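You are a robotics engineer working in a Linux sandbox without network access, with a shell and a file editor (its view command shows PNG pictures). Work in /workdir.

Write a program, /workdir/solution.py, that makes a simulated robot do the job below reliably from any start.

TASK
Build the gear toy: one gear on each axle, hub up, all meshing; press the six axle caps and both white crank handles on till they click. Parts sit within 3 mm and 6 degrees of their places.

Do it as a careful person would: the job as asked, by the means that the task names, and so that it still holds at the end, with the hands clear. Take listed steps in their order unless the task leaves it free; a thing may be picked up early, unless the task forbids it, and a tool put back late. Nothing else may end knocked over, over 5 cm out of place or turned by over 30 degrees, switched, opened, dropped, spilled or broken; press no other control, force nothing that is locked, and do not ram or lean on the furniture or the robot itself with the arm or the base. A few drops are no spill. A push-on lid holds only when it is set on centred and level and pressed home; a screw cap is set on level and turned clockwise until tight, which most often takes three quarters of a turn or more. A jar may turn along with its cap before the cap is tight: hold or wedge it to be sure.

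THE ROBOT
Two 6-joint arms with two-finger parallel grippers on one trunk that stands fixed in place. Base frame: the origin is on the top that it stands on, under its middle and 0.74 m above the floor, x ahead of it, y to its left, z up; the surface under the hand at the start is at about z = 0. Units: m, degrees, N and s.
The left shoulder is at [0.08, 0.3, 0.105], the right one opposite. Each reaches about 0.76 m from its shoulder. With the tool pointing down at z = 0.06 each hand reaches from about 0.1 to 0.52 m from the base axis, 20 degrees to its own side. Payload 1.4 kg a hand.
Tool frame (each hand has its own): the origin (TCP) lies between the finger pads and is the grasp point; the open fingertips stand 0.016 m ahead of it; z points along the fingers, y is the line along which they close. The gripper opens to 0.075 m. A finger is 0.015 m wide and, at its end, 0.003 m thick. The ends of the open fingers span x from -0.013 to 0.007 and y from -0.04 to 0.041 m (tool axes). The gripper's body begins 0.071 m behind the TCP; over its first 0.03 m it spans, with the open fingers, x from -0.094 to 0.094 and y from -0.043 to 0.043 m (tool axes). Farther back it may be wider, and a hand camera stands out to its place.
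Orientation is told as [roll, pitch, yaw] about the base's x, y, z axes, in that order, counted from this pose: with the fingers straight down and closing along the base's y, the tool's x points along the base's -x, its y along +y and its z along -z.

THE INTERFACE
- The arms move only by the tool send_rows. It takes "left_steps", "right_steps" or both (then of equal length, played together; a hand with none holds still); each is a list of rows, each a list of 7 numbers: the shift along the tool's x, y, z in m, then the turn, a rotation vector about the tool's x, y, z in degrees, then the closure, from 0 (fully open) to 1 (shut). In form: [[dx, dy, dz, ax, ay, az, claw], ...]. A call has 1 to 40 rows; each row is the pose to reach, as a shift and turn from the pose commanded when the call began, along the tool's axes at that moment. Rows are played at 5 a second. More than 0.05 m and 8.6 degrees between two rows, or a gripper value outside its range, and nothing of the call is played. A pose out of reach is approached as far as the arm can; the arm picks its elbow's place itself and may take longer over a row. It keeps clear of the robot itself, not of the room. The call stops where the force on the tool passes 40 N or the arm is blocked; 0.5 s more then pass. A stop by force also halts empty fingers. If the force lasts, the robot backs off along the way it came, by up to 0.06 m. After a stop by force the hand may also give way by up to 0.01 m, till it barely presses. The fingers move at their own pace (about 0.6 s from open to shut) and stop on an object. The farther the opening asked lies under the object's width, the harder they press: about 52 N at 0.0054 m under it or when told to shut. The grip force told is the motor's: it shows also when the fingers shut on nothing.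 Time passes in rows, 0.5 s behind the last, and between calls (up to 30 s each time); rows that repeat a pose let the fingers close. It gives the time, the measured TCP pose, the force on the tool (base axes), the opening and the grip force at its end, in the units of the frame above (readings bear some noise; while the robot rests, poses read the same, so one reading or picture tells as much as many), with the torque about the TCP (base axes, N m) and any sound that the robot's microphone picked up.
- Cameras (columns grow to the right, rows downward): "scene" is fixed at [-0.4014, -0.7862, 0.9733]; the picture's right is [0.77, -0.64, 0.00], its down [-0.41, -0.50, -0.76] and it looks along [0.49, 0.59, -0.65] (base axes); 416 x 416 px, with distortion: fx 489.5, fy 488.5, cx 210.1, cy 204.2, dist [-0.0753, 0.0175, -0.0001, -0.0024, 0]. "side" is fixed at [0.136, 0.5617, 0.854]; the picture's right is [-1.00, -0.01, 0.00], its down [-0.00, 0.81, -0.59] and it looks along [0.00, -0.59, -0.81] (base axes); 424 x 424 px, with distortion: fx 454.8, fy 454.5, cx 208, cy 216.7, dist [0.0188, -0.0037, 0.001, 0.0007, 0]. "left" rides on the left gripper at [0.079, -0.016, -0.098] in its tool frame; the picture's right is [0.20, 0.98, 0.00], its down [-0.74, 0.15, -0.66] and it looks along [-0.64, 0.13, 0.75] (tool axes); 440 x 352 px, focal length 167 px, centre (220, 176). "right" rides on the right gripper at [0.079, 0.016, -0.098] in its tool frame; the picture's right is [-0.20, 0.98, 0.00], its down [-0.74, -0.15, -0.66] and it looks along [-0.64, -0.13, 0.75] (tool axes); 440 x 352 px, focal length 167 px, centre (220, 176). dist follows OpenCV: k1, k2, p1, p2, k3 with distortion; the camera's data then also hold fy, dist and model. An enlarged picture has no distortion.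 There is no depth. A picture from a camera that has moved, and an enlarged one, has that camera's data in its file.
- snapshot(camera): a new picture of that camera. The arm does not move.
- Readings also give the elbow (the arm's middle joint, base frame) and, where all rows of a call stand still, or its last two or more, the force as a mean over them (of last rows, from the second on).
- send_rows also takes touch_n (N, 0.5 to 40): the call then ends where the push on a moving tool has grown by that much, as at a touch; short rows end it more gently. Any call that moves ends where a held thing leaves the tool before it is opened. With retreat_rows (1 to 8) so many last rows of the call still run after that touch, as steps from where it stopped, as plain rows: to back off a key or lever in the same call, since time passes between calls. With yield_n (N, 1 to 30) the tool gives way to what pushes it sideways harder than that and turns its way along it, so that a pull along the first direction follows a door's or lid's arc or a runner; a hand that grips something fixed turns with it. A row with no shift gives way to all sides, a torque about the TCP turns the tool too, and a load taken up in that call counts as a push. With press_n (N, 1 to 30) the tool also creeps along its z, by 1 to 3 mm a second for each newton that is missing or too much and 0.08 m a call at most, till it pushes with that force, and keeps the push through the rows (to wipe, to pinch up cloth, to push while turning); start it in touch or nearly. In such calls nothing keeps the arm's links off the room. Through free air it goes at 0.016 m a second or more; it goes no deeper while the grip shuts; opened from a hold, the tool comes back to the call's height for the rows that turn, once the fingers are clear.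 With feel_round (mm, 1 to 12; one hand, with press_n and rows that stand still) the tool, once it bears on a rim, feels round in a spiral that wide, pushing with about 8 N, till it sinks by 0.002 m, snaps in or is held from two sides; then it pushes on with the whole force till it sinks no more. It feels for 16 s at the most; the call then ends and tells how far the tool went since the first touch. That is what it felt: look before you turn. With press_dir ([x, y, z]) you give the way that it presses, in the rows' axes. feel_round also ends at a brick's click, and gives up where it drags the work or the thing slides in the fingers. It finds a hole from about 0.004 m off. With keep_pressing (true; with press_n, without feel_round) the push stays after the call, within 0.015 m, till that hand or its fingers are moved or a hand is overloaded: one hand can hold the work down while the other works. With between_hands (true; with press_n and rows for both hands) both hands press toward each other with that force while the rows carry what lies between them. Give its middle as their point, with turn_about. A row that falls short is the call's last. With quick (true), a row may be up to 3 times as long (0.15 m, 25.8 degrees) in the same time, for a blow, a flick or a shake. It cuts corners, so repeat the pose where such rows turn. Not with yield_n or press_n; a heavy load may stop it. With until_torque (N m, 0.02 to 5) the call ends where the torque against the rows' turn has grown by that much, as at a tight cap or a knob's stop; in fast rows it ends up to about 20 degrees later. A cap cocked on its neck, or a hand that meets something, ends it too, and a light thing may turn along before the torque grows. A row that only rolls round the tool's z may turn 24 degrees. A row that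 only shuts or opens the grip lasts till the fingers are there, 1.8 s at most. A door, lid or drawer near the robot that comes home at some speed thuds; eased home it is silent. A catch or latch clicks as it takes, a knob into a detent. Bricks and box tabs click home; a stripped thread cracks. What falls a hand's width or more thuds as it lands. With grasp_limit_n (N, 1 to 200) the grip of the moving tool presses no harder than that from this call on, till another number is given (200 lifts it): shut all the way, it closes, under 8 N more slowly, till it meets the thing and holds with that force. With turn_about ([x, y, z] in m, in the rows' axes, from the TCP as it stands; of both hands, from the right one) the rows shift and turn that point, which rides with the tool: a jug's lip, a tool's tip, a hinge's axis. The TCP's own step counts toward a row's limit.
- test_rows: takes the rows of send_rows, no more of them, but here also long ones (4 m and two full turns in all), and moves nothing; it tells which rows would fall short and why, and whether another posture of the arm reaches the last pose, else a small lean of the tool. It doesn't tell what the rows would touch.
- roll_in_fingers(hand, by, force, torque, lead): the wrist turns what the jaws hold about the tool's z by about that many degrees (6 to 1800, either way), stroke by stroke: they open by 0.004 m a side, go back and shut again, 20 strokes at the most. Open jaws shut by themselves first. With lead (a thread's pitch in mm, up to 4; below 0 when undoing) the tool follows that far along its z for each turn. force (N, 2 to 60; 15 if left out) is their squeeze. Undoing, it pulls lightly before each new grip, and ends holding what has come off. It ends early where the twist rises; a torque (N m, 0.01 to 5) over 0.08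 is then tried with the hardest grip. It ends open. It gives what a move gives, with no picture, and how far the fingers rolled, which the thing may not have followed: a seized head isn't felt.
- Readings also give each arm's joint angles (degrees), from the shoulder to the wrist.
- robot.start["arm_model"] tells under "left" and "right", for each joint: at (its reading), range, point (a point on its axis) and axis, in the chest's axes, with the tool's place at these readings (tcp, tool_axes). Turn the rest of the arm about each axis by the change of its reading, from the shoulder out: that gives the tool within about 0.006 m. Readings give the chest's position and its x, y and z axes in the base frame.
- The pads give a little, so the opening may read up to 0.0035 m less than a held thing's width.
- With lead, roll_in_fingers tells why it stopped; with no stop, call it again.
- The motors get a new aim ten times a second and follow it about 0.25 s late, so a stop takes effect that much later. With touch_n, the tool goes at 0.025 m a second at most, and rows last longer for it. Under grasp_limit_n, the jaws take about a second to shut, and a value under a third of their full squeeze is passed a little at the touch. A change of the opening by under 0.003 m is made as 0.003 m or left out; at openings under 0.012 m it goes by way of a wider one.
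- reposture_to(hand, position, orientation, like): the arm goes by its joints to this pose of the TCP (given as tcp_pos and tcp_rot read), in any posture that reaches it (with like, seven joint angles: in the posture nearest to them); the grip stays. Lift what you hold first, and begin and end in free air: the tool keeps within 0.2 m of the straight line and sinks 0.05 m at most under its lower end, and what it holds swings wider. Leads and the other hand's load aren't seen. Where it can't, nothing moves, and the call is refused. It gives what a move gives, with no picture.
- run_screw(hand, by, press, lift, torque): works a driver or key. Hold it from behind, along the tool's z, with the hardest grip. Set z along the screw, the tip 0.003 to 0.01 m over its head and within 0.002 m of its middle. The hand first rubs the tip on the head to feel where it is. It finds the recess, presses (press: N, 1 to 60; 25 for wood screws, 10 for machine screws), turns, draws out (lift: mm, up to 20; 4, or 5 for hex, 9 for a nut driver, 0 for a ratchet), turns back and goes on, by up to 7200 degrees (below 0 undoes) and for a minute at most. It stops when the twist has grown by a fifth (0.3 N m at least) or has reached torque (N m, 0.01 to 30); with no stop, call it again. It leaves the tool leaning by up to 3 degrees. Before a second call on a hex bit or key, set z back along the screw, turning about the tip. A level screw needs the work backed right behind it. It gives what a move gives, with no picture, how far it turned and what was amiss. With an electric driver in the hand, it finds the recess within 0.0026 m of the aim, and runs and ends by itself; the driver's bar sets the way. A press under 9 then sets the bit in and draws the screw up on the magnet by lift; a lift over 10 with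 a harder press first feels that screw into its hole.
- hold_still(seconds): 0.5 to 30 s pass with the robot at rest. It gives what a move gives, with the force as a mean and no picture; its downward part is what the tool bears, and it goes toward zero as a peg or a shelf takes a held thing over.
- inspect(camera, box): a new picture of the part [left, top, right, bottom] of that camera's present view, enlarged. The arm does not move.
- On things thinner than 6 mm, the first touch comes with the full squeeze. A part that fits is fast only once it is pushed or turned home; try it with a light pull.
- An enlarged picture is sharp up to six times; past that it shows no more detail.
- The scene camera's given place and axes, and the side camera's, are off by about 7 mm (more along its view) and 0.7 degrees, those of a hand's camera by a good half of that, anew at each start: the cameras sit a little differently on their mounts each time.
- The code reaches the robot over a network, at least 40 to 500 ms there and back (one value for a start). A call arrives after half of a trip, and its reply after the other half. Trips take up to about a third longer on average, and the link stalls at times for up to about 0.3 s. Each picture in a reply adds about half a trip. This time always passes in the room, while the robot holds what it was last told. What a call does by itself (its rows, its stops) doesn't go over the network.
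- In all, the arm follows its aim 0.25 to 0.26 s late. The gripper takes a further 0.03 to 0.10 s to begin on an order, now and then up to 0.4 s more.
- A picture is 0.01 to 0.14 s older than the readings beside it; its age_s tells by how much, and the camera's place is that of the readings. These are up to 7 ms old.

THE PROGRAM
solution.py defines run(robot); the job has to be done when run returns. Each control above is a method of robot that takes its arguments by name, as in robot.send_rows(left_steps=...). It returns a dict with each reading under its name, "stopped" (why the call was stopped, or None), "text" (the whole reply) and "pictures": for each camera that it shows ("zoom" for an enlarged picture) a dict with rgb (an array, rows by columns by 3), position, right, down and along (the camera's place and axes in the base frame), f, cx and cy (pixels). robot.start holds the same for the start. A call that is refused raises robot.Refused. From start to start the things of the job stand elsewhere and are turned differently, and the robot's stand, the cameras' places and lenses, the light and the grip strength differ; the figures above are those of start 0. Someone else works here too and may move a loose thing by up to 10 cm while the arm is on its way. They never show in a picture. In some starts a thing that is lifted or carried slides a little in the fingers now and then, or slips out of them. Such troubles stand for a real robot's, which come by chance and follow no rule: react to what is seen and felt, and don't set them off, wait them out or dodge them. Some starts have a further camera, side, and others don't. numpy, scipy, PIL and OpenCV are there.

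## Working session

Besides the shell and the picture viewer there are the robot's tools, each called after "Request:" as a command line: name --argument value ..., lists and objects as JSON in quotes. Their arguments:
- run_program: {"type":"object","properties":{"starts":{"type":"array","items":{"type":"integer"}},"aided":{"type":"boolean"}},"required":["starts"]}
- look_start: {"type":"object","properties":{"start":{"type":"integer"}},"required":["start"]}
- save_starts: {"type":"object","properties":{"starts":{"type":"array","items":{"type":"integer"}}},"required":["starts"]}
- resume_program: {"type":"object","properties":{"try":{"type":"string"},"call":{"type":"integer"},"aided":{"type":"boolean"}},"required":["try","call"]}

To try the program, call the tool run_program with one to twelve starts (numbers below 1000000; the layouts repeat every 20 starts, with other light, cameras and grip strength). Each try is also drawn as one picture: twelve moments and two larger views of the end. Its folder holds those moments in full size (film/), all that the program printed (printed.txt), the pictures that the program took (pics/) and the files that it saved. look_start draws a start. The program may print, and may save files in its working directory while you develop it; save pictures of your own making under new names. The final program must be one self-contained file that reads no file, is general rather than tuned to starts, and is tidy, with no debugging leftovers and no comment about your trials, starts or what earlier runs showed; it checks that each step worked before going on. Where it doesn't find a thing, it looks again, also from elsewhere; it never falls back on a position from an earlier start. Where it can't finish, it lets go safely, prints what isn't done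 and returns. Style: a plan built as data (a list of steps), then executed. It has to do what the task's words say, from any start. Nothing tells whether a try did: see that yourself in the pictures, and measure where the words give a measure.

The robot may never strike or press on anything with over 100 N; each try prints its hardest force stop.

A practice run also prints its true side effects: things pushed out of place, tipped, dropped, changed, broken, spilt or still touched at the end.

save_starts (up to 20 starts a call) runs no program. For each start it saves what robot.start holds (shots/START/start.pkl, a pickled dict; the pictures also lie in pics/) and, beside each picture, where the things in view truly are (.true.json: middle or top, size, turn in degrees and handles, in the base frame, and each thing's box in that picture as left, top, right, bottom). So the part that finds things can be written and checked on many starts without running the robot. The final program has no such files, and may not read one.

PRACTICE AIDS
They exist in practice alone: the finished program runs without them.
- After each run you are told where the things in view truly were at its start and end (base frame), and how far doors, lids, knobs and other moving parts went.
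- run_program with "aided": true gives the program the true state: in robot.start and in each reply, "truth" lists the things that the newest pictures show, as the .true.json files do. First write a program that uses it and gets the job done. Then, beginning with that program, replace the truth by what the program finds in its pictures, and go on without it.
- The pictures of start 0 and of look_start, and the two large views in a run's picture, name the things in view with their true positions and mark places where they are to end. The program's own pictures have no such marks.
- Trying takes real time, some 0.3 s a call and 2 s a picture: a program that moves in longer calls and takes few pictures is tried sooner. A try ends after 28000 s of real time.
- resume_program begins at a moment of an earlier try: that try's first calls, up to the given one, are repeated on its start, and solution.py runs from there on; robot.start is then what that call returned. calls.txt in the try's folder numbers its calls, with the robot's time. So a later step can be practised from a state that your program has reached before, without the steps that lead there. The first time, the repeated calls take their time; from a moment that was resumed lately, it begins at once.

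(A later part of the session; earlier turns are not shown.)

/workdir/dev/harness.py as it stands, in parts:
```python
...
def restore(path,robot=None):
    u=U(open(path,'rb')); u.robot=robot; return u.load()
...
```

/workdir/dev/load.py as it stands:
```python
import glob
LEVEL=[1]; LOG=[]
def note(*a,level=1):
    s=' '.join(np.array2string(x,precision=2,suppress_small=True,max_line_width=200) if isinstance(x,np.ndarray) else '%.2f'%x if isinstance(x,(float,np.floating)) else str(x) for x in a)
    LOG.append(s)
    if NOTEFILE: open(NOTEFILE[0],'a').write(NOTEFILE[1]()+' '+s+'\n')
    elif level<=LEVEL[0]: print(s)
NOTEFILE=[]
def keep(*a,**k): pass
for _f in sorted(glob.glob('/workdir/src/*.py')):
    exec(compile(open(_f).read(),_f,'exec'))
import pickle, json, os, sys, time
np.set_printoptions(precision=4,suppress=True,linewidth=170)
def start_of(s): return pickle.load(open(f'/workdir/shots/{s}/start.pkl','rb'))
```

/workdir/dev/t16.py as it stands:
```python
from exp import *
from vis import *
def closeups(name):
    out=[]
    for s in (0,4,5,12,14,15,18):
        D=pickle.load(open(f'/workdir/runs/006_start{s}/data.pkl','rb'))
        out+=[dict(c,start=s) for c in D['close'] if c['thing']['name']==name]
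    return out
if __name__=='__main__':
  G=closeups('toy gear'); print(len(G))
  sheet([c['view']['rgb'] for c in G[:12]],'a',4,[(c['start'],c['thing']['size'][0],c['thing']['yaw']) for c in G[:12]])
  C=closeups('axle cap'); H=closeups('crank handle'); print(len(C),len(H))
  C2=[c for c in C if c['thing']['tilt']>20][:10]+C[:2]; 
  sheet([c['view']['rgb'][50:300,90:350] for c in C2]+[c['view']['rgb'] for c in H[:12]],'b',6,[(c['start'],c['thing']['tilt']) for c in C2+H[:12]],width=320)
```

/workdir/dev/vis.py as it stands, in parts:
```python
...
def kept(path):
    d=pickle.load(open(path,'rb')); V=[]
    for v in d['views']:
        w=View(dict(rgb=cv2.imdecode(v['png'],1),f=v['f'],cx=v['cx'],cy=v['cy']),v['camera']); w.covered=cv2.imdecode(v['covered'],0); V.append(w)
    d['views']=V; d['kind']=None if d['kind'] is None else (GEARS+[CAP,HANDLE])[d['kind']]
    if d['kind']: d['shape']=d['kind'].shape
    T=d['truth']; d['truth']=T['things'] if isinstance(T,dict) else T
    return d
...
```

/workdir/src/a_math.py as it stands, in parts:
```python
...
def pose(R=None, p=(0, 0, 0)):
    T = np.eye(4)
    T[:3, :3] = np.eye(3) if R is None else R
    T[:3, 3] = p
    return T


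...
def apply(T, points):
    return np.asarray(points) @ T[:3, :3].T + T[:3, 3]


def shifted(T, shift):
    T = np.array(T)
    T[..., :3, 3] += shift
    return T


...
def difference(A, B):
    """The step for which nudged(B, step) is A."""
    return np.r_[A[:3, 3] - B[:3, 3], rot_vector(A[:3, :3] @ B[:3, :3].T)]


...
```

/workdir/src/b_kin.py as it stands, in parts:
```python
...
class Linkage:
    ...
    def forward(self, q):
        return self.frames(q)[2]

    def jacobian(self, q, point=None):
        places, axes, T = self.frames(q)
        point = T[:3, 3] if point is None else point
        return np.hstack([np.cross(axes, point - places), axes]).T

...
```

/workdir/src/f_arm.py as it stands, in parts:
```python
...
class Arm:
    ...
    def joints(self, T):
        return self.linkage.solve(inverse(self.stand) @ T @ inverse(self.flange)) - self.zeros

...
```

```bash
cd /workdir/runs; ls | tail -8; for s in 7 6 10 3 1 13; do echo == $s; grep -E "STEP|press|STOP|TROUBLE|seated" 013_start$s/notes.txt | grep -A16 "STEP crank" | cut -c1-210 | head -40; done
```

```text
011_start7
012_start6
013_start1
013_start10
013_start13
013_start3
013_start6
013_start7
== 7
 370   250 STEP crank handle at axle 3 left cost 5.72 from [493.26  58.06   5.71] [0.31 0.95 0.03] hold [ 0.79  0.   -0.61] via None
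 376   259 TROUBLE the crank handle lies otherwise than it seemed
 377   261 STEP crank handle at axle 3 left cost 9.35 from [493.94  59.94   8.02] [ 0.32  0.95 -0.01] hold [-0.79  0.   -0.61] via None
 382   271 TROUBLE the crank handle lies otherwise than it seemed
 383   273 STEP crank handle at axle 3 left cost 8.19 from [490.14  45.59   2.86] [0.29 0.94 0.16] hold [ 0.87  0.   -0.5 ] via None
 429   276 TROUBLE the left arm finds no free way
 430   281 STEP crank handle at axle 3 left cost 9.36 from [528.84 210.23   3.82] [ 0.1  -0.99  0.03] hold [ 1.  0. -0.] via [  0.     1.     0.02 204.   266.5   15.72]
 445   302 TROUBLE the fingers did not close on the crank handle
 446   304 STEP crank handle at axle 3 left cost 9.59 from [527.59 213.67  11.81] [ 0.09 -1.   -0.02] hold [ 0.99  0.   -0.13] via [  0.     1.     0.02 204.   266.5   15.72]
 472   344 STEP crank handle at axle 3 left cost 4.82 from [208.6  285.4   18.99] [0.01 1.   0.02] hold [ 0.71  0.   -0.71] via None
 480   356 TROUBLE the fingers do not get down around the crank handle
 481   357 STEP crank handle at axle 3 left cost 6.34 from [208.25 286.66  19.34] [-0.    1.   -0.03] hold [ 0.87  0.   -0.5 ] via None
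 508   400  press 2 [-0.56  2.07  0.65] [0.69 0.38 0.03] [-1.   0.1  3.6] 0
 509   401  press 4 [-1.73  1.78 -0.34] [ 0.72  0.34 -0.08] [ 1.  -1.1  3.2] 0
 510   402  press 7 [-3.02  1.47 -1.46] [ 0.86  0.48 -0.18] [0.6 0.8 6.5] 0
 511   404  press 10 [-3.31  3.44 -3.62] [ 1.2   0.99 -0.14] [-1.  -0.8  8.5] 0
 512   406 STOP stopped in row 5 (left hand): the arm was blocked; the commanded pose is now the measured one bout the tool's z of: [120.0, -110.0]
 512   406 TROUBLE the left arm was stopped
== 6
 318   325 STEP crank handle at axle 3 right cost 8.35 from [515.36  40.58  14.59] [-0.35 -0.94  0.03] hold [-0.79  0.   -0.61] via [   0.    0.    1.  156. -204.    0.]
 325   336 TROUBLE the crank handle is no longer where it was
 326   339 STEP crank handle at axle 3 right cost 10.30 from [573.08 -67.65   4.36] [-0.35 -0.94  0.02] hold [-0.92  0.   -0.38] via [ -1.     0.     0.02 285.5  -24.    15.72]
 356   394 STEP crank handle at axle 3 right cost 5.63 from [266.15 -16.24  16.69] [-1.    0.07  0.03] hold [ 0.71  0.   -0.71] via None
 378   396 TROUBLE the right arm finds no free way
 379   404 STEP crank handle at axle 3 right cost 6.53 from [266.15 -16.24  16.69] [-1.    0.07  0.03] hold [ 0.87  0.   -0.5 ] via None
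 423   483 TROUBLE the part does not come to rest above its seat
== 10
 300   291 STEP crank handle at axle 3 left cost 5.30 from [460.01 180.29  10.66] [-0.68 -0.71  0.18] hold [ 0.79  0.   -0.61] via None
 307   304 TROUBLE the crank handle lies otherwise than it seemed
 308   307 STEP crank handle at axle 3 left cost 9.65 from [455.57 172.9   13.94] [-0.73 -0.68  0.  ] hold [-0.99  0.   -0.13] via [  0.     1.     0.02 384.   254.5   15.72]
 335   359 STEP crank handle at axle 3 left cost 5.10 from [392.3  276.27  15.46] [0.05 1.   0.03] hold [ 0.71  0.   -0.71] via None
 375   361 TROUBLE the left arm finds no free way
 376   372 STEP crank handle at axle 3 left cost 6.30 from [392.3  276.27  15.46] [0.05 1.   0.03] hold [ 0.87  0.   -0.5 ] via None
 419   376 TROUBLE the left arm finds no free way
 420   387 STEP crank handle at axle 3 left cost 6.53 from [392.3  276.27  15.46] [0.05 1.   0.03] hold [ 0.87  0.   -0.5 ] via None
 466   391 TROUBLE the left arm finds no free way
 467   404 STEP crank handle at axle 3 left cost 8.93 from [392.3  276.27  15.46] [0.05 1.   0.03] hold [-0.71  0.   -0.71] via None
 476   422 TROUBLE the fingers do not get down around the crank handle
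 477   424 STEP crank handle at axle 3 left cost 10.01 from [390.63 275.45  15.51] [0.05 1.   0.02] hold [-0.99  0.   -0.13] via [ -1.     0.     0.02 225.5  156.    15.72]
 503   470 STEP crank handle at axle 3 left cost 5.33 from [203.58 154.26  16.32] [-1.   -0.02  0.05] hold [ 0.71  0.   -0.71] via None
 504   471 TROUBLE the left arm finds no free way
 505   473 STEP axle cap at axle 1 right cost 0.44 from [ 207.54 -216.01   18.37] [0.01 0.01 1.  ] hold [ 0.13  0.   -0.99] via None
 511   481 TROUBLE the right arm finds no free way
 512   483 STEP axle cap at axle 1 right cost 0.60 from [ 207.01 -215.5    18.95] [0.01 0.01 1.  ] hold [ 0.  0. -1.] via None
 513   484 TROUBLE the right arm finds no free way
 514   486 STEP axle cap at axle 1 right cost 0.71 from [ 207.01 -215.5    18.95] [0.01 0.01 1.  ] hold [ 0.  0. -1.] via None
 518   490 TROUBLE the right arm finds no free way
 519   492 STEP axle cap at axle 1 right cost 0.79 from [ 207.19 -215.73   18.63] [0.01 0.01 1.  ] hold [-0.13  0.   -0.99] via None
 520   494 TROUBLE the right arm finds no free way
 521   496 STEP axle cap at axle 1 right cost 0.80 from [ 207.19 -215.73   18.63] [0.01 0.01 1.  ] hold [-0.13  0.   -0.99] via None
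 547   532  press 2 [0.49 0.55 0.71] [ 0.08 -0.16 -0.04] [ 0.7 -0.6  3. ] 0
 548   533  press 4 [0.13 1.33 0.28] [ 0.17 -0.2   0.06] [0.3 0.2 4.3] 0
 549   534  press 7 [ 0.39  1.36 -0.5 ] [ 0.21 -0.11  0.05] [-0.7 -1.5  8. ] 0
 550   536  press 10 [ 0.6   1.08 -2.05] [0.19 0.12 0.02] [-0.2 -1.   9.6] 0
 551   537  press 13 [ 0.6   1.08 -2.45] [0.19 0.12 0.02] [ 0.2 -0.4 11.3] 0
 552   538  press 16 [ 0.78  0.79 -2.84] [ 0.19  0.12 -0.08] [ 0.5  0.1 15.3] 0
== 3
 285   239 STEP crank handle at axle 3 right cost 8.24 from [501.74 -31.4   14.67] [-0.06 -1.    0.02] hold [ 0.87  0.   -0.5 ] via None
 327   304 TROUBLE the part does not come to rest above its seat
== 1
 351   242 STEP crank handle at axle 3 right cost 7.24 from [476.65  60.2   14.03] [ 0.26 -0.97  0.01] hold [ 0.79  0.   -0.61] via None
 379   288  press 2 [-0.78 -3.39 -0.07] [-1.15  0.18 -0.03] [0.1 0.2 4. ] 0
 380   289  press 4 [-1.48 -3.18 -0.37] [-1.21  0.16  0.18] [0.2 0.2 4.8] 0
 381   290  press 7 [-0.93 -4.09 -1.12] [-1.4   0.31  0.12] [ 0.  -0.6  6.3] 0
 382   291  press 10 [-1.6  -4.86 -2.02] [-1.58  0.25  0.28] [ 0.   0.6 10.6] 0
 383   293  press 13 [-1.71 -6.52 -3.16] [-2.05  0.31  0.21] [-0.2 -0.7 11.9] 0
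 384   294  press 16 [-2.75 -6.76 -4.52] [-2.4   0.4   0.31] [ 1.4  0.6 16.3] 0
 385   296 STOP stopped in row 4 (right hand): the arm was blocked; the commanded pose is now the measured one bout the tool's z of: [80.0, -150.0]
 385   296 TROUBLE the right arm was stopped
 399   320 STEP crank handle at axle 3 right cost 0.91 from [ 357.18 -226.26   74.04] [0.11 0.06 0.99] hold [ 0.26  0.   -0.97] via None
 434   363 TROUBLE the toy's base is not to be seen
 447   384 STEP crank handle at axle 3 right cost 7.31 from [556.07  -6.15   4.42] [ 0.05 -1.    0.03] hold [ 0.79  0.   -0.61] via None
 494   454  press 2 [-3.39 -2.44 -0.61] [-0.73  0.94 -0.17] [-0.8 -0.2  0.8] 0
 495   455  press 4 [-3.34 -3.52 -1.15] [-0.77  1.04 -0.17] [0.7 0.4 3.5] 0
 496   457  press 7 [-3.86 -3.43 -1.54] [-1.03  1.07 -0.07] [-1.1  0.1  5.6] 0
 497   458  press 10 [-4.09 -3.85 -2.04] [-1.21  1.11 -0.1 ] [ 0.7 -0.5  9. ] 0
 498   459  press 13 [-5.22 -5.03 -3.3 ] [-1.46  1.35 -0.13] [ 0.8 -0.1 11.9] 0
 499   461  press 16 [-6.28 -5.87 -6.16] [-1.83  1.96 -0.16] [ 0.5  0.6 13.5] 0
 500   462  press 19 [-6.06 -7.12 -6.63] [-1.98  1.91 -0.29] [ 1.6  0.6 15.2] 0
 501   463  press 22 [-8.14 -7.99 -9.21] [-2.27  2.24 -0.21] [ 2.1  0.5 17.6] 0
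 502   465  press 25 [-7.96 -9.3  -9.69] [-2.53  2.26 -0.3 ] [ 2.   1.  20.1] 0
 503   466 STOP None eet the robot's body; short by 0.007 m and 1.0 degrees)
 503   466 TROUBLE the right arm was stopped
 547   500 STEP crank handle at axle 3 left cost 4.53 from [287.45 144.21  15.97] [-0.62 -0.79  0.04] hold [ 0.71  0.   -0.71] via None
 553   513 TROUBLE the crank handle lies otherwise than it seemed
 554   514 STEP crank handle at axle 3 left cost 5.86 from [285.67 145.03  16.  ] [-0.61 -0.79 -0.01] hold [ 0.87  0.   -0.5 ] via None
 591   566  press 2 [-1.45  2.24 -1.77] [ 0.61  0.25 -0.29] [ 0.2 -0.1  3.6] 0
 592   567  press 4 [-1.95  2.22 -2.31] [ 0.78  0.19 -0.43] [ 0.1 -0.3  5.8] 0
 593   569  press 7 [-1.9   2.71 -3.35] [ 0.94  0.13 -0.48] [-1.3  2.4  7.3] 0
 594   571 STOP stopped in row 5 (left hand): the arm was blocked; the commanded pose is now the measured one about the tool's z of: [140.0, -90.0]
 594   571 TROUBLE the left arm was stopped
== 13
 349   242 STEP crank handle at axle 3 right cost 14.45 from [ 485.66 -118.82   16.48] [-0.48 -0.88  0.03] hold [-0.97  0.   -0.26] via [ -0.71  -0.71   0.02 279.2   75.2   15.72]
 376   283 STEP crank handle at axle 3 left cost 5.59 from [263.06  58.92  16.92] [-0.71 -0.71  0.03] hold [ 0.71  0.   -0.71] via None
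 385   299 TROUBLE the crank handle lies otherwise than it seemed
 386   300 STEP crank handle at axle 3 left cost 7.70 from [262.19  59.37  15.45] [-0.69 -0.72 -0.04] hold [ 0.87  0.   -0.5 ] via None
 414   343  press 2 [-1.43  0.7   0.2 ] [ 0.36  0.65 -0.08] [0.2 0.1 2.6] 0
 415   344  press 4 [-2.5   0.32 -0.73] [ 0.52  0.78 -0.06] [0.2 0.6 4.3] 0
 416   346  press 7 [-2.02  1.83 -2.33] [ 0.66  0.96 -0.03] [-2.2 -0.6  6.1] 0
 417   347  press 10 [-3.48  2.56 -4.29] [ 0.98  1.22 -0.  ] [ 0.8 -0.3 10.6] 0
 418   349 STOP stopped in row 5 (left hand): the arm was blocked; the commanded pose is now the measured one  about the tool's z of: [110.0, -130.0]
 418   349 TROUBLE the left arm was stopped
 431   370 STEP crank handle at axle 3 right cost 0.28 from [265.05  11.27  30.91] [ 0.05 -0.03  1.  ] hold [ 0.13  0.   -0.99] via None
 465   415  press 2 [ 0.16 -1.24 -0.3 ] [-0.18  0.26 -0.15] [0.5 0.4 2.4] 0
 466   416  press 4 [ 0.   -0.49 -1.  ] [-0.26  0.21 -0.17] [1.5 0.7 3.4] 0
 467   417  press 7 [ 0.14 -0.94 -1.5 ] [-0.31  0.3  -0.27] [1.7 0.2 7.5] 0
 468   418  press 10 [ 0.31 -1.31 -2.02] [-0.41  0.47 -0.17] [-2.  -1.3  8.2] 0
 469   419  press 13 [-0.05 -1.35 -3.23] [-0.46  0.56 -0.17] [-0.9  0.  12.4] 0
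 470   420  press 16 [ 0.09 -1.62 -3.62] [-0.54  0.51 -0.28] [ 0.3  0.5 15.6] 0
 471   421  press 19 [-0.38 -1.35 -3.83] [-0.59  0.6  -0.18] [ 1.5  0.5 18.5] 0
 472   422  press 22 [-0.34 -1.41 -4.23] [-0.68  0.55 -0.2 ] [-1.1 -0.5 20. ] 0
 473   423  press 25 [-0.57 -1.58 -4.94] [-0.78  0.72 -0.2 ] [-0.9  0.1 24.2] 0
 474   424  press 28 [-2.05 -2.59 -6.36] [-0.92  0.99 -0.2 ] [-0.5 -0.1 24.8] 0
 475   425  press 31 [-2.11 -3.27 -9.28] [-1.16  1.2  -0.11] [ 0.   0.6 27.3] 0
 476   426  press 34 [ -2.73  -3.04 -10.39] [-1.26  1.37 -0.11] [-0.1  0.7 29.7] 0
 479   428  seated crank handle at axle 3 [ 1.83  0.07 -2.58] in tool [-1.32  0.71  2.78]
 484   434 STEP axle cap at axle 1 right cost 0.09 from [ 243.36 -265.65   20.7 ] [0.   0.02 1.  ] hold [ 0.13  0.   -0.99] via None
 506   462  press 2 [ 0.62 -1.59  0.74] [-0.19  0.09  0.08] [ 0.  -0.1  2.6] 0
 507   463  press 4 [ 0.48 -1.67  0.52] [-0.13  0.21  0.09] [-1.7 -0.7  3.8] 0
```

```bash
cd /workdir/runs; ls 013_start7; sed -n 506,513p 013_start7/calls.txt | cut -c1-400; grep -n "TEXT" 013_start7/notes.txt | sed -n 1,12p | cut -c1-400; ls 013_start7/kept | sed -n '/^05[0-1]/p' | head; ls 013_start7/ck
```

```text
calls.txt
ck
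crash.txt
film
film.png
kept
notes.txt
pics
printed.txt
solution.py
506 395.3 s inspect
507 398.2 s send_rows
508 399.5 s send_rows
509 400.9 s send_rows
510 402.4 s send_rows
511 404.0 s send_rows
512 406.0 s send_rows
513 407.4 s send_rows
151: 354   235 TEXT send_rows ['heard: snap'] ['heard']
288: 512   406 TEXT send_rows ['stops so far: 1', 'stopped in row 5 (left hand): the arm was blocked; the commanded pose is now the measured one'] ['stops so far']
295: 513   407 TEXT send_rows ['stops so far: 1'] ['stops so far']
296: 514   408 TEXT reposture_to ['stops so far: 1'] ['stops so far']
0502_load.pkl
0503_base.pkl
0503_mounted2.pkl
0505_load.pkl
0506_base.pkl
0506_mounted2.pkl
0062_calibrated.pkl
0285_step2.pkl
0321_step8.pkl
0370_step12.pkl
```

```bash
cd /workdir/runs; cat > /workdir/dev/t30.py <<'E'
from vis import *
import re
for run,call,forces in (('013_start7',508,(10,13)),('013_start1',379,(16,19)),('013_start1',494,(25,28)),('013_start1',591,(7,10)),('013_start13',414,(10,13)),('013_start13',465,(34,)),('013_start10',547,(16,34))):
    fs=[f for f in sorted(glob.glob(f'/workdir/runs/{run}/kept/*load.pkl')) if int(os.path.basename(f)[:4])<call]
    d=kept(fs[-1]); import harness
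    sc=harness.restore(sorted(glob.glob(f'/workdir/runs/{run}/ck/*'))[-1])
    for a,(tool,gap,ld) in zip(sc.arms,d['arms']):
        if ld is None: continue
        q=a.joints(shifted(tool,-Z*0.013))
        for F in forces:
            J=a.linkage.jacobian(q,apply(a.linkage.forward(q),ld[:3,3]))[:3]; give=J.T@(-Z*F)/a.STIFFNESS
            e=q+give+np.clip(give,-a.SLACK,a.SLACK); df=difference(a.linkage.forward(e),a.linkage.forward(q))
            print(run,call,F,'q',(q/DEG).round(0),'give',(give/DEG).round(1),'lag mm %.0f deg %.1f'%(np.linalg.norm(df[:3])/MM,np.linalg.norm(df[3:])/DEG))
E
cd /workdir/dev; python t30.py
```

```text
013_start7 508 10 q [ -53.  -12.   60. -115.    2.    3.] give [ 0.   2.7  3.1 12.5 -0.  -0.1] lag mm 101 deg 19.6
013_start7 508 13 q [ -53.  -12.   60. -115.    2.    3.] give [ 0.   3.5  4.  16.3 -0.1 -0.2] lag mm 129 deg 25.1
013_start1 379 16 q [ 65.   7.  32. -83. -34. -33.] give [ 0.   4.6  4.2 12.6  5.3  0.2] lag mm 114 deg 23.5
013_start1 379 19 q [ 65.   7.  32. -83. -34. -33.] give [ 0.   5.4  5.  14.9  6.3  0.3] lag mm 133 deg 27.7
013_start1 494 25 q [ 23. -19.  44. -64.  -2.  -4.] give [ 0.   5.1  6.6 17.7  0.   0.3] lag mm 140 deg 30.8
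013_start1 494 28 q [ 23. -19.  44. -64.  -2.  -4.] give [ 0.   5.7  7.4 19.8  0.   0.3] lag mm 155 deg 34.3
013_start1 591 7 q [-63.  27.   5. -85.  24.  26.] give [ 0.   2.7  2.1  6.9 -1.2 -0.4] lag mm 74 deg 13.3
013_start1 591 10 q [-63.  27.   5. -85.  24.  26.] give [ 0.   3.8  2.9  9.8 -1.7 -0.5] lag mm 101 deg 18.4
013_start13 414 10 q [-44.  21.  19. -99. -22. -11.] give [ 0.   3.6  3.  10.7  1.8 -0.1] lag mm 103 deg 18.7
013_start13 414 13 q [-44.  21.  19. -99. -22. -11.] give [ 0.   4.7  3.8 13.9  2.3 -0.1] lag mm 130 deg 23.9
013_start13 465 34 q [ 30.  27. -11. -24.   1.  -0.] give [ 0.   8.9  6.  -1.2 -0.7  0.2] lag mm 90 deg 14.5
013_start10 547 16 q [ 39.  18.   6. -23.  -5.  31.] give [ 0.   3.3  2.3 -4.   3.3 -0.2] lag mm 36 deg 4.4
013_start10 547 34 q [ 39.  18.   6. -23.  -5.  31.] give [ 0.   7.   5.  -8.4  7.  -0.4] lag mm 70 deg 8.6
```

```bash
cd /workdir/runs; for s in 7 6 10 3 1 13; do echo == $s; grep -E "STEP|  down |  put |snap|  grip" 013_start$s/notes.txt | awk '/STEP/{k=$4" "$5; h=$0; sub(/.*hold/,"",h); sub(/via.*/,"",h); next} /down/{printf "%s %s %s", k,h,$0; next} /grip/{print " grip",$4,$5; next} {print}' | cut -c1-150; done; grep -c snap 011_*/notes.txt
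```

```text
== 7
green gear  [ 0.13  0.03 -0.99]   297   166  down 1.32 [-0.03  0.31  1.32] grip 17.70 51.80
axle cap  [ 0.13  0.   -0.99]   332   213  down 1.05 [-0.35 -0.35  1.05] grip 17.30 52.00
 354   235 TEXT send_rows ['heard: snap'] ['heard']
crank handle  [ 1.  0. -0.]   442   297  down 2.36 [ 0.64 -1.45  2.36] grip 0.00 35.70
crank handle  [ 0.99  0.   -0.13]   457   319  down 2.12 [-0.65 -0.16  2.12] grip 12.60 48.50
 466   339  put 5.27
crank handle  [ 0.71  0.   -0.71]   479   354  down 7.07 [-1.94 -0.53  7.07]crank handle  [ 0.87  0.   -0.5 ]   491   374  down 0.98 [-0.32 -0.13  0.9
== 6
green gear  [ 0.26  0.   -0.97]   246   219  down 0.14 [-1.13 -2.11  0.14] grip 17.30 55.70
axle cap  [ 0.26  0.   -0.97]   283   278  down -0.30 [-1.24 -0.12 -0.3 ] grip 17.00 56.30
 302   304 TEXT send_rows ['heard: snap'] ['heard']
crank handle  [-0.92  0.   -0.38]   342   370  down 1.28 [ 0.03 -0.72  1.28] grip 12.30 53.30
 350   387  put 4.50
crank handle  [ 0.87  0.   -0.5 ]   396   439  down 0.75 [-0.65  0.94  0.75] grip 12.50 52.80
== 10
green gear  [ 0.26  0.   -0.97]   246   211  down 1.99 [0.46 0.41 1.99] grip 17.10 49.80
crank handle  [-0.99  0.   -0.13]   321   333  down -0.08 [-1.23 -1.18 -0.08] grip 12.30 47.30
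 329   353  put 3.35
crank handle  [-0.71  0.   -0.71]   475   420  down 6.33 [ 0.94 -1.    6.33]crank handle  [-0.99  0.   -0.13]   490   446  down -1.03 [-0.79 -0.16 -1.
 498   463  put 3.49
axle cap  [-0.13  0.   -0.99]   532   514  down 0.45 [0.33 0.5  0.45] grip 17.90 50.20
 550   536 TEXT send_rows ['heard: snap'] ['heard']
== 3
green gear  [ 0.5   0.   -0.87]   212   150  down 0.38 [-1.14  0.44  0.38] grip 17.10 59.50
axle cap  [ 0.13  0.   -0.99]   249   200  down -0.71 [-0.77 -0.4  -0.71] grip 17.40 59.10
 269   223 TEXT send_rows ['heard: snap'] ['heard']
crank handle  [ 0.87  0.   -0.5 ]   297   262  down 1.53 [-1.17  1.45  1.53] grip 12.50 55.10
== 1
green gear  [ 0.26  0.   -0.97]   261   146  down 0.51 [-0.03 -0.75  0.51] grip 17.90 52.90
axle cap  [ 0.13  0.   -0.99]   313   206  down -0.05 [-0.03  0.11 -0.05] grip 17.70 52.80
 335   228 TEXT send_rows ['heard: snap'] ['heard']
crank handle  [ 0.79  0.   -0.61]   363   264  down 0.73 [ 0.57 -0.01  0.73] grip 12.50 52.70
 384   294 TEXT send_rows ['heard: snap'] ['heard']
 393   312  put 39.39
crank handle  [ 0.26  0.   -0.97]   412   339  down 1.66 [0.04 0.29 1.66] grip 12.50 46.50
 441   377  put 33.21
crank handle  [ 0.79  0.   -0.61]   468   421  down 4.26 [-2.52 -2.97  4.26] grip 12.50 53.30
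 511   481  put 1.42
crank handle  [ 0.87  0.   -0.5 ]   566   531  down 0.15 [-0.13 -0.01  0.15] grip 12.50 53.00
== 13
green gear  [ 0.5   0.   -0.87]   281   162  down 0.32 [ 0.5  -0.54  0.32] grip 16.90 54.20
axle cap  [ 0.13  0.   -0.99]   315   208  down -0.15 [ 0.46 -1.13 -0.15] grip 17.50 54.20
 333   227 TEXT send_rows ['heard: snap'] ['heard']
crank handle  [-0.97  0.   -0.26]   362   260  down 1.87 [0.87 0.22 1.87] grip 12.30 51.60
 371   277  put 1.63
crank handle  [ 0.87  0.   -0.5 ]   397   317  down 0.53 [1.31 0.88 0.53] grip 12.40 50.10
 426   364  put 2.27
crank handle  [ 0.13  0.   -0.99]   444   391  down -0.32 [ 0.67 -0.02 -0.32] grip 12.40 50.90
 469   419 TEXT send_rows ['heard: snap', 'stops so far: 1'] ['heard', 'stops so far']
axle cap  [ 0.13  0.   -0.99]   493   446  down -0.59 [ 0.47 -1.57 -0.59] grip 17.80 54.20
 509   465 TEXT send_rows ['heard: snap', 'stops so far: 1'] ['heard', 'stops so far']
011_start10/notes.txt:0
011_start3/notes.txt:0
011_start6/notes.txt:0
011_start7/notes.txt:0
```

```bash
cd /workdir/dev; grep -l "best_route" *.py; cat t18.py | cut -c1-260; ls ../shots | tr '\n' ' '
```

```text
from t16 import *
from ba import adjust
def outline(corners,counts):
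    P,N,L=[],[],[]
    for a,b,n in zip(corners,np.roll(corners,-1,0),itertools.cycle(counts)):
        for k in range(n): P.append(a+(b-a)*(k+.5)/n); N.append(unit([b[1]-a[1],a[0]-b[0]])); L.append(np.linalg.norm(b-a)/n)
    return np.array(P),np.array(N),np.array(L)
def gear(t,n):
    rp=2*n; half=[(rp-t['d'],t['w0']),(rp-1,t['w1']),(rp+1.4,t['w2']),(rp+t['a'],t['w3'])]
    tooth=np.array([(r,-w,0) for r,w in half]+[(r,w,0) for r,w in half[::-1]])
    C=np.vstack([tooth@rot(Z*2*np.pi*k/n).T for k in range(n)])[:,:2]
    P,N,L=outline(C,(2,1,1,1,1,1,2,2)); m=np.arange(len(P))%11<9; s=Shape()
    c=t['c']
    s.sweep(P[m],N[m],L[m],[(-1,t['z0'],0),(0,t['z0'],0),(0,t['h']-c,0),(-c,t['h'],.6),(-1,t['h'],0)])
    s.sweep(P[~m],N[~m],L[~m],[(-1,t['z0'],0),(0,t['z0'],0),(0,t['hd'],.6),(-1,t['hd'],0)])
    s.solid(rp-t['d'],0,t['hd'])
    for k in range(n):
        for r,w in ((rp-3.6,2.1),(rp-1,2.1),(rp+1.4,1.4)): s.solid(w,0,t['h'],r*level(np.array(2*np.pi*k/n))[:2])
    c=t['c2']
    s.lathe([(t['hr']+1,t['hd'],0),(t['hr'],t['hd'],.2),(t['hr'],t['H']-c,0),(t['hr']-c,t['H'],.7),(t['b'],t['H'],1),(t['b'],20,0)])
    if n>=16: s.lathe([(t['pr']+1,t['hd'],0),(t['pr'],t['hd'],1),(t['pr'],t['ph']-t['pc'],0),(t['pr']-t['pd'],t['ph'],.7),(0,t['ph'],0)],(t['px'],0),16)
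    return s
th=dict(d=5,a=3.4,w0=2.2,w1=2.4,w2=1.9,w3=.9,h=12,hd=11.7,z0=0.2,c=.3,c2=.3,hr=9.5,H=26,b=4.3,pr=2.7,ph=22,pc=1.8,pd=.8,px=22)
G=[]
for c in closeups('toy gear'):
    t=c['thing']; n=round((t['size'][0]*1000-6)/4); v=unpack(c['view']); T=true_pose(t); T[2,3]-=.013; S=gear(th,n); best=None
    for dx,dy in itertools.product((-4,0,4),(-4,0,4)):
        F=fit(S,shifted(T,np.array([dx,dy,0])*MM),[v],spread((8,8,2),(5,5,5)),(20,12,6,4))
        if best is None or F.support>best.support: best=F
    G.append(dict(views=[v],T=best.pose,anchor=T,doubt=spread((8,8,20),(8,8,10)),key=n,min=.4,thing=t,start=c['start']))
th,sd=adjust(gear,th,G,(8,6,4,4,3,3,3,2,2),sig=1,fixed=['H','px'],verbose=False)
print(np.round(np.median([g['fit'].share for g in G]),2))
for s in sorted({g['start'] for g in G}):
    print(s,[(g['key'],np.round((g['T'][2,3]-g['anchor'][2,3])*1000,1).item(),round(angle_between(g['T'][:3,2],Z)/DEG,1).__float__()) for g in G if g['start']==s and g['thing']['tilt']==0])
def cap(t,k=None):
    return Shape().lathe([(t['b'],6,0),(t['b'],t['bc'],.8),(t['b2'],0,.4),(t['r']-t['c'],0,.7),(t['r'],t['c'],0),(t['r'],t['h1'],.5),(t['r2'],t['H'],.6),(0,t['H'],0)],count=48)
def handle(t,k=None):
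    return Shape().lathe([(t['b'],6,0),(t['b'],t['bc'],.8),(t['b2'],0,.4),(t['r0']-t['c'],0,.7),(t['r0'],t['c'],0),(t['r1'],t['h1'],0),(t['r2'],t['h2'],0),(t['r3'],t['H'],.5),(0,t['H'],0)],count=32)
for name,make,th,fx in (('axle cap',cap,dict(b=3.1,bc=.8,b2=3.9,r=9.5,c=.4,h1=9.5,r2=7.5,H=14),['r']),('crank handle',handle,dict(b=2.8,bc=.8,b2=3.6,r0=6.2,c=.4,r1=6.4,h1=10,r2=7,h2=39,r3=4.3,H=44),['H','h1'])):
    G=[]; S=make(th)
    for c in closeups(name):
        t=c['thing']; v=unpack(c['view']); best=None; h=th['H']*MM/2
        for yaw in (np.arange(12)*30 if 5<t['tilt']<175 else [0]):
          for dx,dy in ((0,0),(4,0),(-4,0),(0,4),(0,-4)):
            R=rot(Z*yaw*DEG)@rot(Y*t['tilt']*DEG); T=pose(R,t['centre']-R[:,2]*h)
            F=fit(S,shifted(T,np.array([dx,dy,0])*MM),[v],spread((8,8,3),(5,5,15)),(24,16,10,6,4))
            if best is None or F.support>best.support: best=F; bT=T
        G.append(dict(views=[v],T=best.pose,anchor=bT,doubt=spread((8,8,10),(1,1,20) if t['tilt'] in(0,180) else 10),min=.3,thing=t,start=c['start']))
    th,sd=adjust(make,th,G,(8,6,4,4,3,3,3,2,2),sig=1,fixed=fx,verbose=False)
    print(np.round([g['fit'].share for g in G],2))
    for s in sorted({g['start'] for g in G}):
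        print(s,[(np.round((apply(g['T'],Z*h)[2]-g['thing']['centre'][2])*1000,1).item(),round(angle_between(g['T'][:3,2],Z)/DEG-g['thing']['tilt'],1).__float__()) for g in G if g['start']==s and g['fit'].share>.3])
    sheet([draw(g['views'][0],[(make(th),g['T'])],1.5)[80:450,100:560] for g in ([g for g in G if g['thing']['tilt']>5][2:9]+G[:1] if make is cap else G[2:10])],'a' if make is cap else 'b',4)
0 1 10 11 12 13 14 15 16 17 18 19 2 3 4 5 6 7 8 9 
```

```bash
cd /workdir/dev; grep -l "route\|seat_site" *.py; python - <<'E'
import json
j=json.load(open('/workdir/shots/4/pics/000_scene.true.json'))
t=j['things'] if isinstance(j,dict) else j
for x in t[:30]: print({k:v for k,v in x.items() if k not in('box',)})
E
ls /workdir/runs | tr '\n' ' '
```

```text
{'name': 'gear toy base', 'centre': [0.439, -0.087, 0.036], 'size': [0.324, 0.136, 0.057], 'yaw': -179.0, 'tilt': 1, 'foot_top_z': [0.006, 0.066]}
{'name': 'toy gear', 'centre': [0.417, -0.302, 0.022], 'size': [0.078, 0.078, 0.026], 'yaw': 89.0, 'tilt': 0, 'foot_top_z': [0.009, 0.035]}
{'name': 'toy gear', 'centre': [0.316, 0.172, 0.022], 'size': [0.038, 0.038, 0.026], 'yaw': -27.0, 'tilt': 0, 'foot_top_z': [0.009, 0.035]}
{'name': 'toy gear', 'centre': [0.325, -0.21, 0.022], 'size': [0.054, 0.054, 0.026], 'yaw': 10.0, 'tilt': 0, 'foot_top_z': [0.009, 0.035]}
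{'name': 'toy gear', 'centre': [0.428, 0.273, 0.022], 'size': [0.07, 0.07, 0.026], 'yaw': 3.0, 'tilt': 0, 'foot_top_z': [0.009, 0.035]}
{'name': 'toy gear', 'centre': [0.264, -0.284, 0.022], 'size': [0.046, 0.045, 0.026], 'yaw': 2.0, 'tilt': 0, 'foot_top_z': [0.009, 0.035]}
{'name': 'toy gear', 'centre': [0.422, 0.382, 0.022], 'size': [0.062, 0.061, 0.026], 'yaw': 178.0, 'tilt': 0, 'foot_top_z': [0.009, 0.035]}
{'name': 'axle cap', 'centre': [0.219, 0.134, 0.016], 'size': [0.019, 0.019, 0.014], 'yaw': 1.0, 'tilt': 0, 'foot_top_z': [0.009, 0.024]}
{'name': 'axle cap', 'centre': [0.227, 0.25, 0.016], 'size': [0.019, 0.019, 0.014], 'yaw': 175.0, 'tilt': 0, 'foot_top_z': [0.009, 0.024]}
{'name': 'axle cap', 'centre': [0.168, -0.049, 0.007], 'size': [0.019, 0.019, 0.014], 'yaw': -28.0, 'tilt': 0, 'foot_top_z': [0.0, 0.015]}
{'name': 'axle cap', 'centre': [0.231, 0.003, 0.016], 'size': [0.019, 0.019, 0.014], 'yaw': 71.0, 'tilt': 0, 'foot_top_z': [0.009, 0.024]}
{'name': 'axle cap', 'centre': [0.245, -0.065, 0.016], 'size': [0.019, 0.019, 0.014], 'yaw': -113.0, 'tilt': 0, 'foot_top_z': [0.009, 0.024]}
{'name': 'axle cap', 'centre': [0.293, 0.009, 0.016], 'size': [0.019, 0.019, 0.014], 'yaw': -179.0, 'tilt': 0, 'foot_top_z': [0.009, 0.024]}
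{'name': 'crank handle', 'centre': [0.548, 0.05, 0.007], 'size': [0.014, 0.014, 0.044], 'yaw': 1.0, 'tilt': 89, 'foot_top_z': [-0.003, 0.016]}
{'name': 'crank handle', 'centre': [0.379, -0.184, 0.016], 'size': [0.014, 0.014, 0.044], 'yaw': -167.0, 'tilt': 89, 'foot_top_z': [0.006, 0.025]}
{'name': 'blue t-shirt', 'centre': [0.364, -0.533, 0.032], 'corners': [[0.247, -0.581, 0.008], [0.33, -0.632, 0.002], [0.464, -0.462, 0.004], [0.415, -0.432, 0.004]], 'top_z': 0.111, 'own_corners': [[0.359, -0.454, 0.001], [0.369, -0.526, 0.001], [0.266, -0.583, 0.001], [0.441, -0.478, 0.001]], 'lies_open': 0.2, 'neck': [0.342, -0.617, 0.005]}
002_start4 003_start0 004_start0 004_start1 004_start7 004_start9 005_start0 005_start15 005_start3 006_start0 006_start12 006_start14 006_start15 006_start18 006_start2 006_start4 006_start5 007_start1 007_start6 008_start6 009_start6 009_start7 010_start7 011_start10 011_start3 011_start6 011_start7 012_start6 013_start1 013_start10 013_start13 013_start3 013_start6 013_start7 
```

```bash
cd /workdir/dev; cat > t31.py <<'E'
from vis import *
for s in range(20):
    j=json.load(open(f'/workdir/shots/{s}/pics/000_scene.true.json')); t=j['things'] if isinstance(j,dict) else j
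    b=[x for x in t if x['name']=='gear toy base'][0]; T=pose(rot(Z*b['yaw']*DEG),b['centre']); P=apply(T,AXLES)
    r=np.minimum(np.hypot(P[:,0]-.06,P[:,1]-.3),np.hypot(P[:,0]-.06,P[:,1]+.3))
    H=[x for x in t if x['name']=='crank handle']
    print(s,b['centre'][:2],b['yaw'],b['tilt'],r.round(2),[(round(float(np.hypot(x['centre'][0]-.06,abs(x['centre'][1])-.3)),2),x['tilt']) for x in H])
E
python t31.py
```

```text
0 [0.34, -0.04] -90.0 0 [0.3  0.34 0.35 0.4  0.38 0.37] [(0.49, 88), (0.36, 88)]
1 [0.34, 0.06] -90.0 0 [0.36 0.4  0.37 0.36 0.32 0.32] [(0.47, 89), (0.57, 88)]
2 [0.34, -0.04] -90.0 0 [0.3  0.34 0.35 0.4  0.38 0.37] [(0.55, 88), (0.43, 88)]
3 [0.39, -0.09] -90.0 0 [0.33 0.36 0.36 0.41 0.42 0.44] [(0.5, 89), (0.54, 88)]
4 [0.439, -0.087] -179.0 1 [0.35 0.37 0.42 0.46 0.5  0.53] [(0.55, 89), (0.34, 89)]
5 [0.34, -0.04] -90.0 0 [0.3  0.34 0.35 0.4  0.38 0.37] [(0.46, 103), (0.44, 89)]
6 [0.39, 0.01] -90.0 0 [0.37 0.41 0.42 0.43 0.39 0.39] [(0.56, 89), (0.52, 88)]
7 [0.34, 0.01] -90.0 0 [0.33 0.37 0.39 0.39 0.35 0.34] [(0.48, 88), (0.5, 89)]
8 [0.39, -0.04] -90.0 0 [0.35 0.38 0.39 0.44 0.42 0.41] [(0.39, 88), (0.49, 88)]
9 [0.354, -0.01] 92.0 0 [0.36 0.37 0.42 0.39 0.38 0.34] [(0.47, 89), (0.41, 88)]
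10 [0.342, -0.031] -90.0 0 [0.31 0.35 0.36 0.41 0.38 0.37] [(0.42, 88), (0.48, 89)]
11 [0.389, 0.075] -89.0 0 [0.41 0.45 0.4  0.39 0.35 0.36] [(0.47, 89), (0.54, 88)]
12 [0.34, -0.04] -90.0 0 [0.3  0.34 0.35 0.4  0.38 0.37] [(0.48, 106), (0.41, 88)]
13 [0.4, -0.097] -91.0 0 [0.33 0.37 0.37 0.41 0.42 0.46] [(0.46, 88), (0.36, 88)]
14 [0.34, -0.04] -90.0 0 [0.3  0.34 0.35 0.4  0.38 0.37] [(0.42, 88), (0.45, 89)]
15 [0.389, 0.069] -91.0 0 [0.4  0.45 0.4  0.39 0.36 0.36] [(0.34, 88), (0.54, 89)]
16 [0.39, 0.06] -90.0 0 [0.4  0.44 0.41 0.4  0.36 0.37] [(0.56, 88), (0.46, 88)]
17 [0.403, -0.08] -90.0 0 [0.34 0.38 0.38 0.43 0.43 0.45] [(0.48, 88), (0.45, 88)]
18 [0.51, 0.078] 169.0 1 [0.38 0.43 0.47 0.53 0.56 0.61] [(0.51, 89), (0.52, 110)]
19 [0.34, 0.06] -90.0 0 [0.36 0.4  0.37 0.36 0.32 0.32] [(0.42, 88), (0.43, 88)]
```

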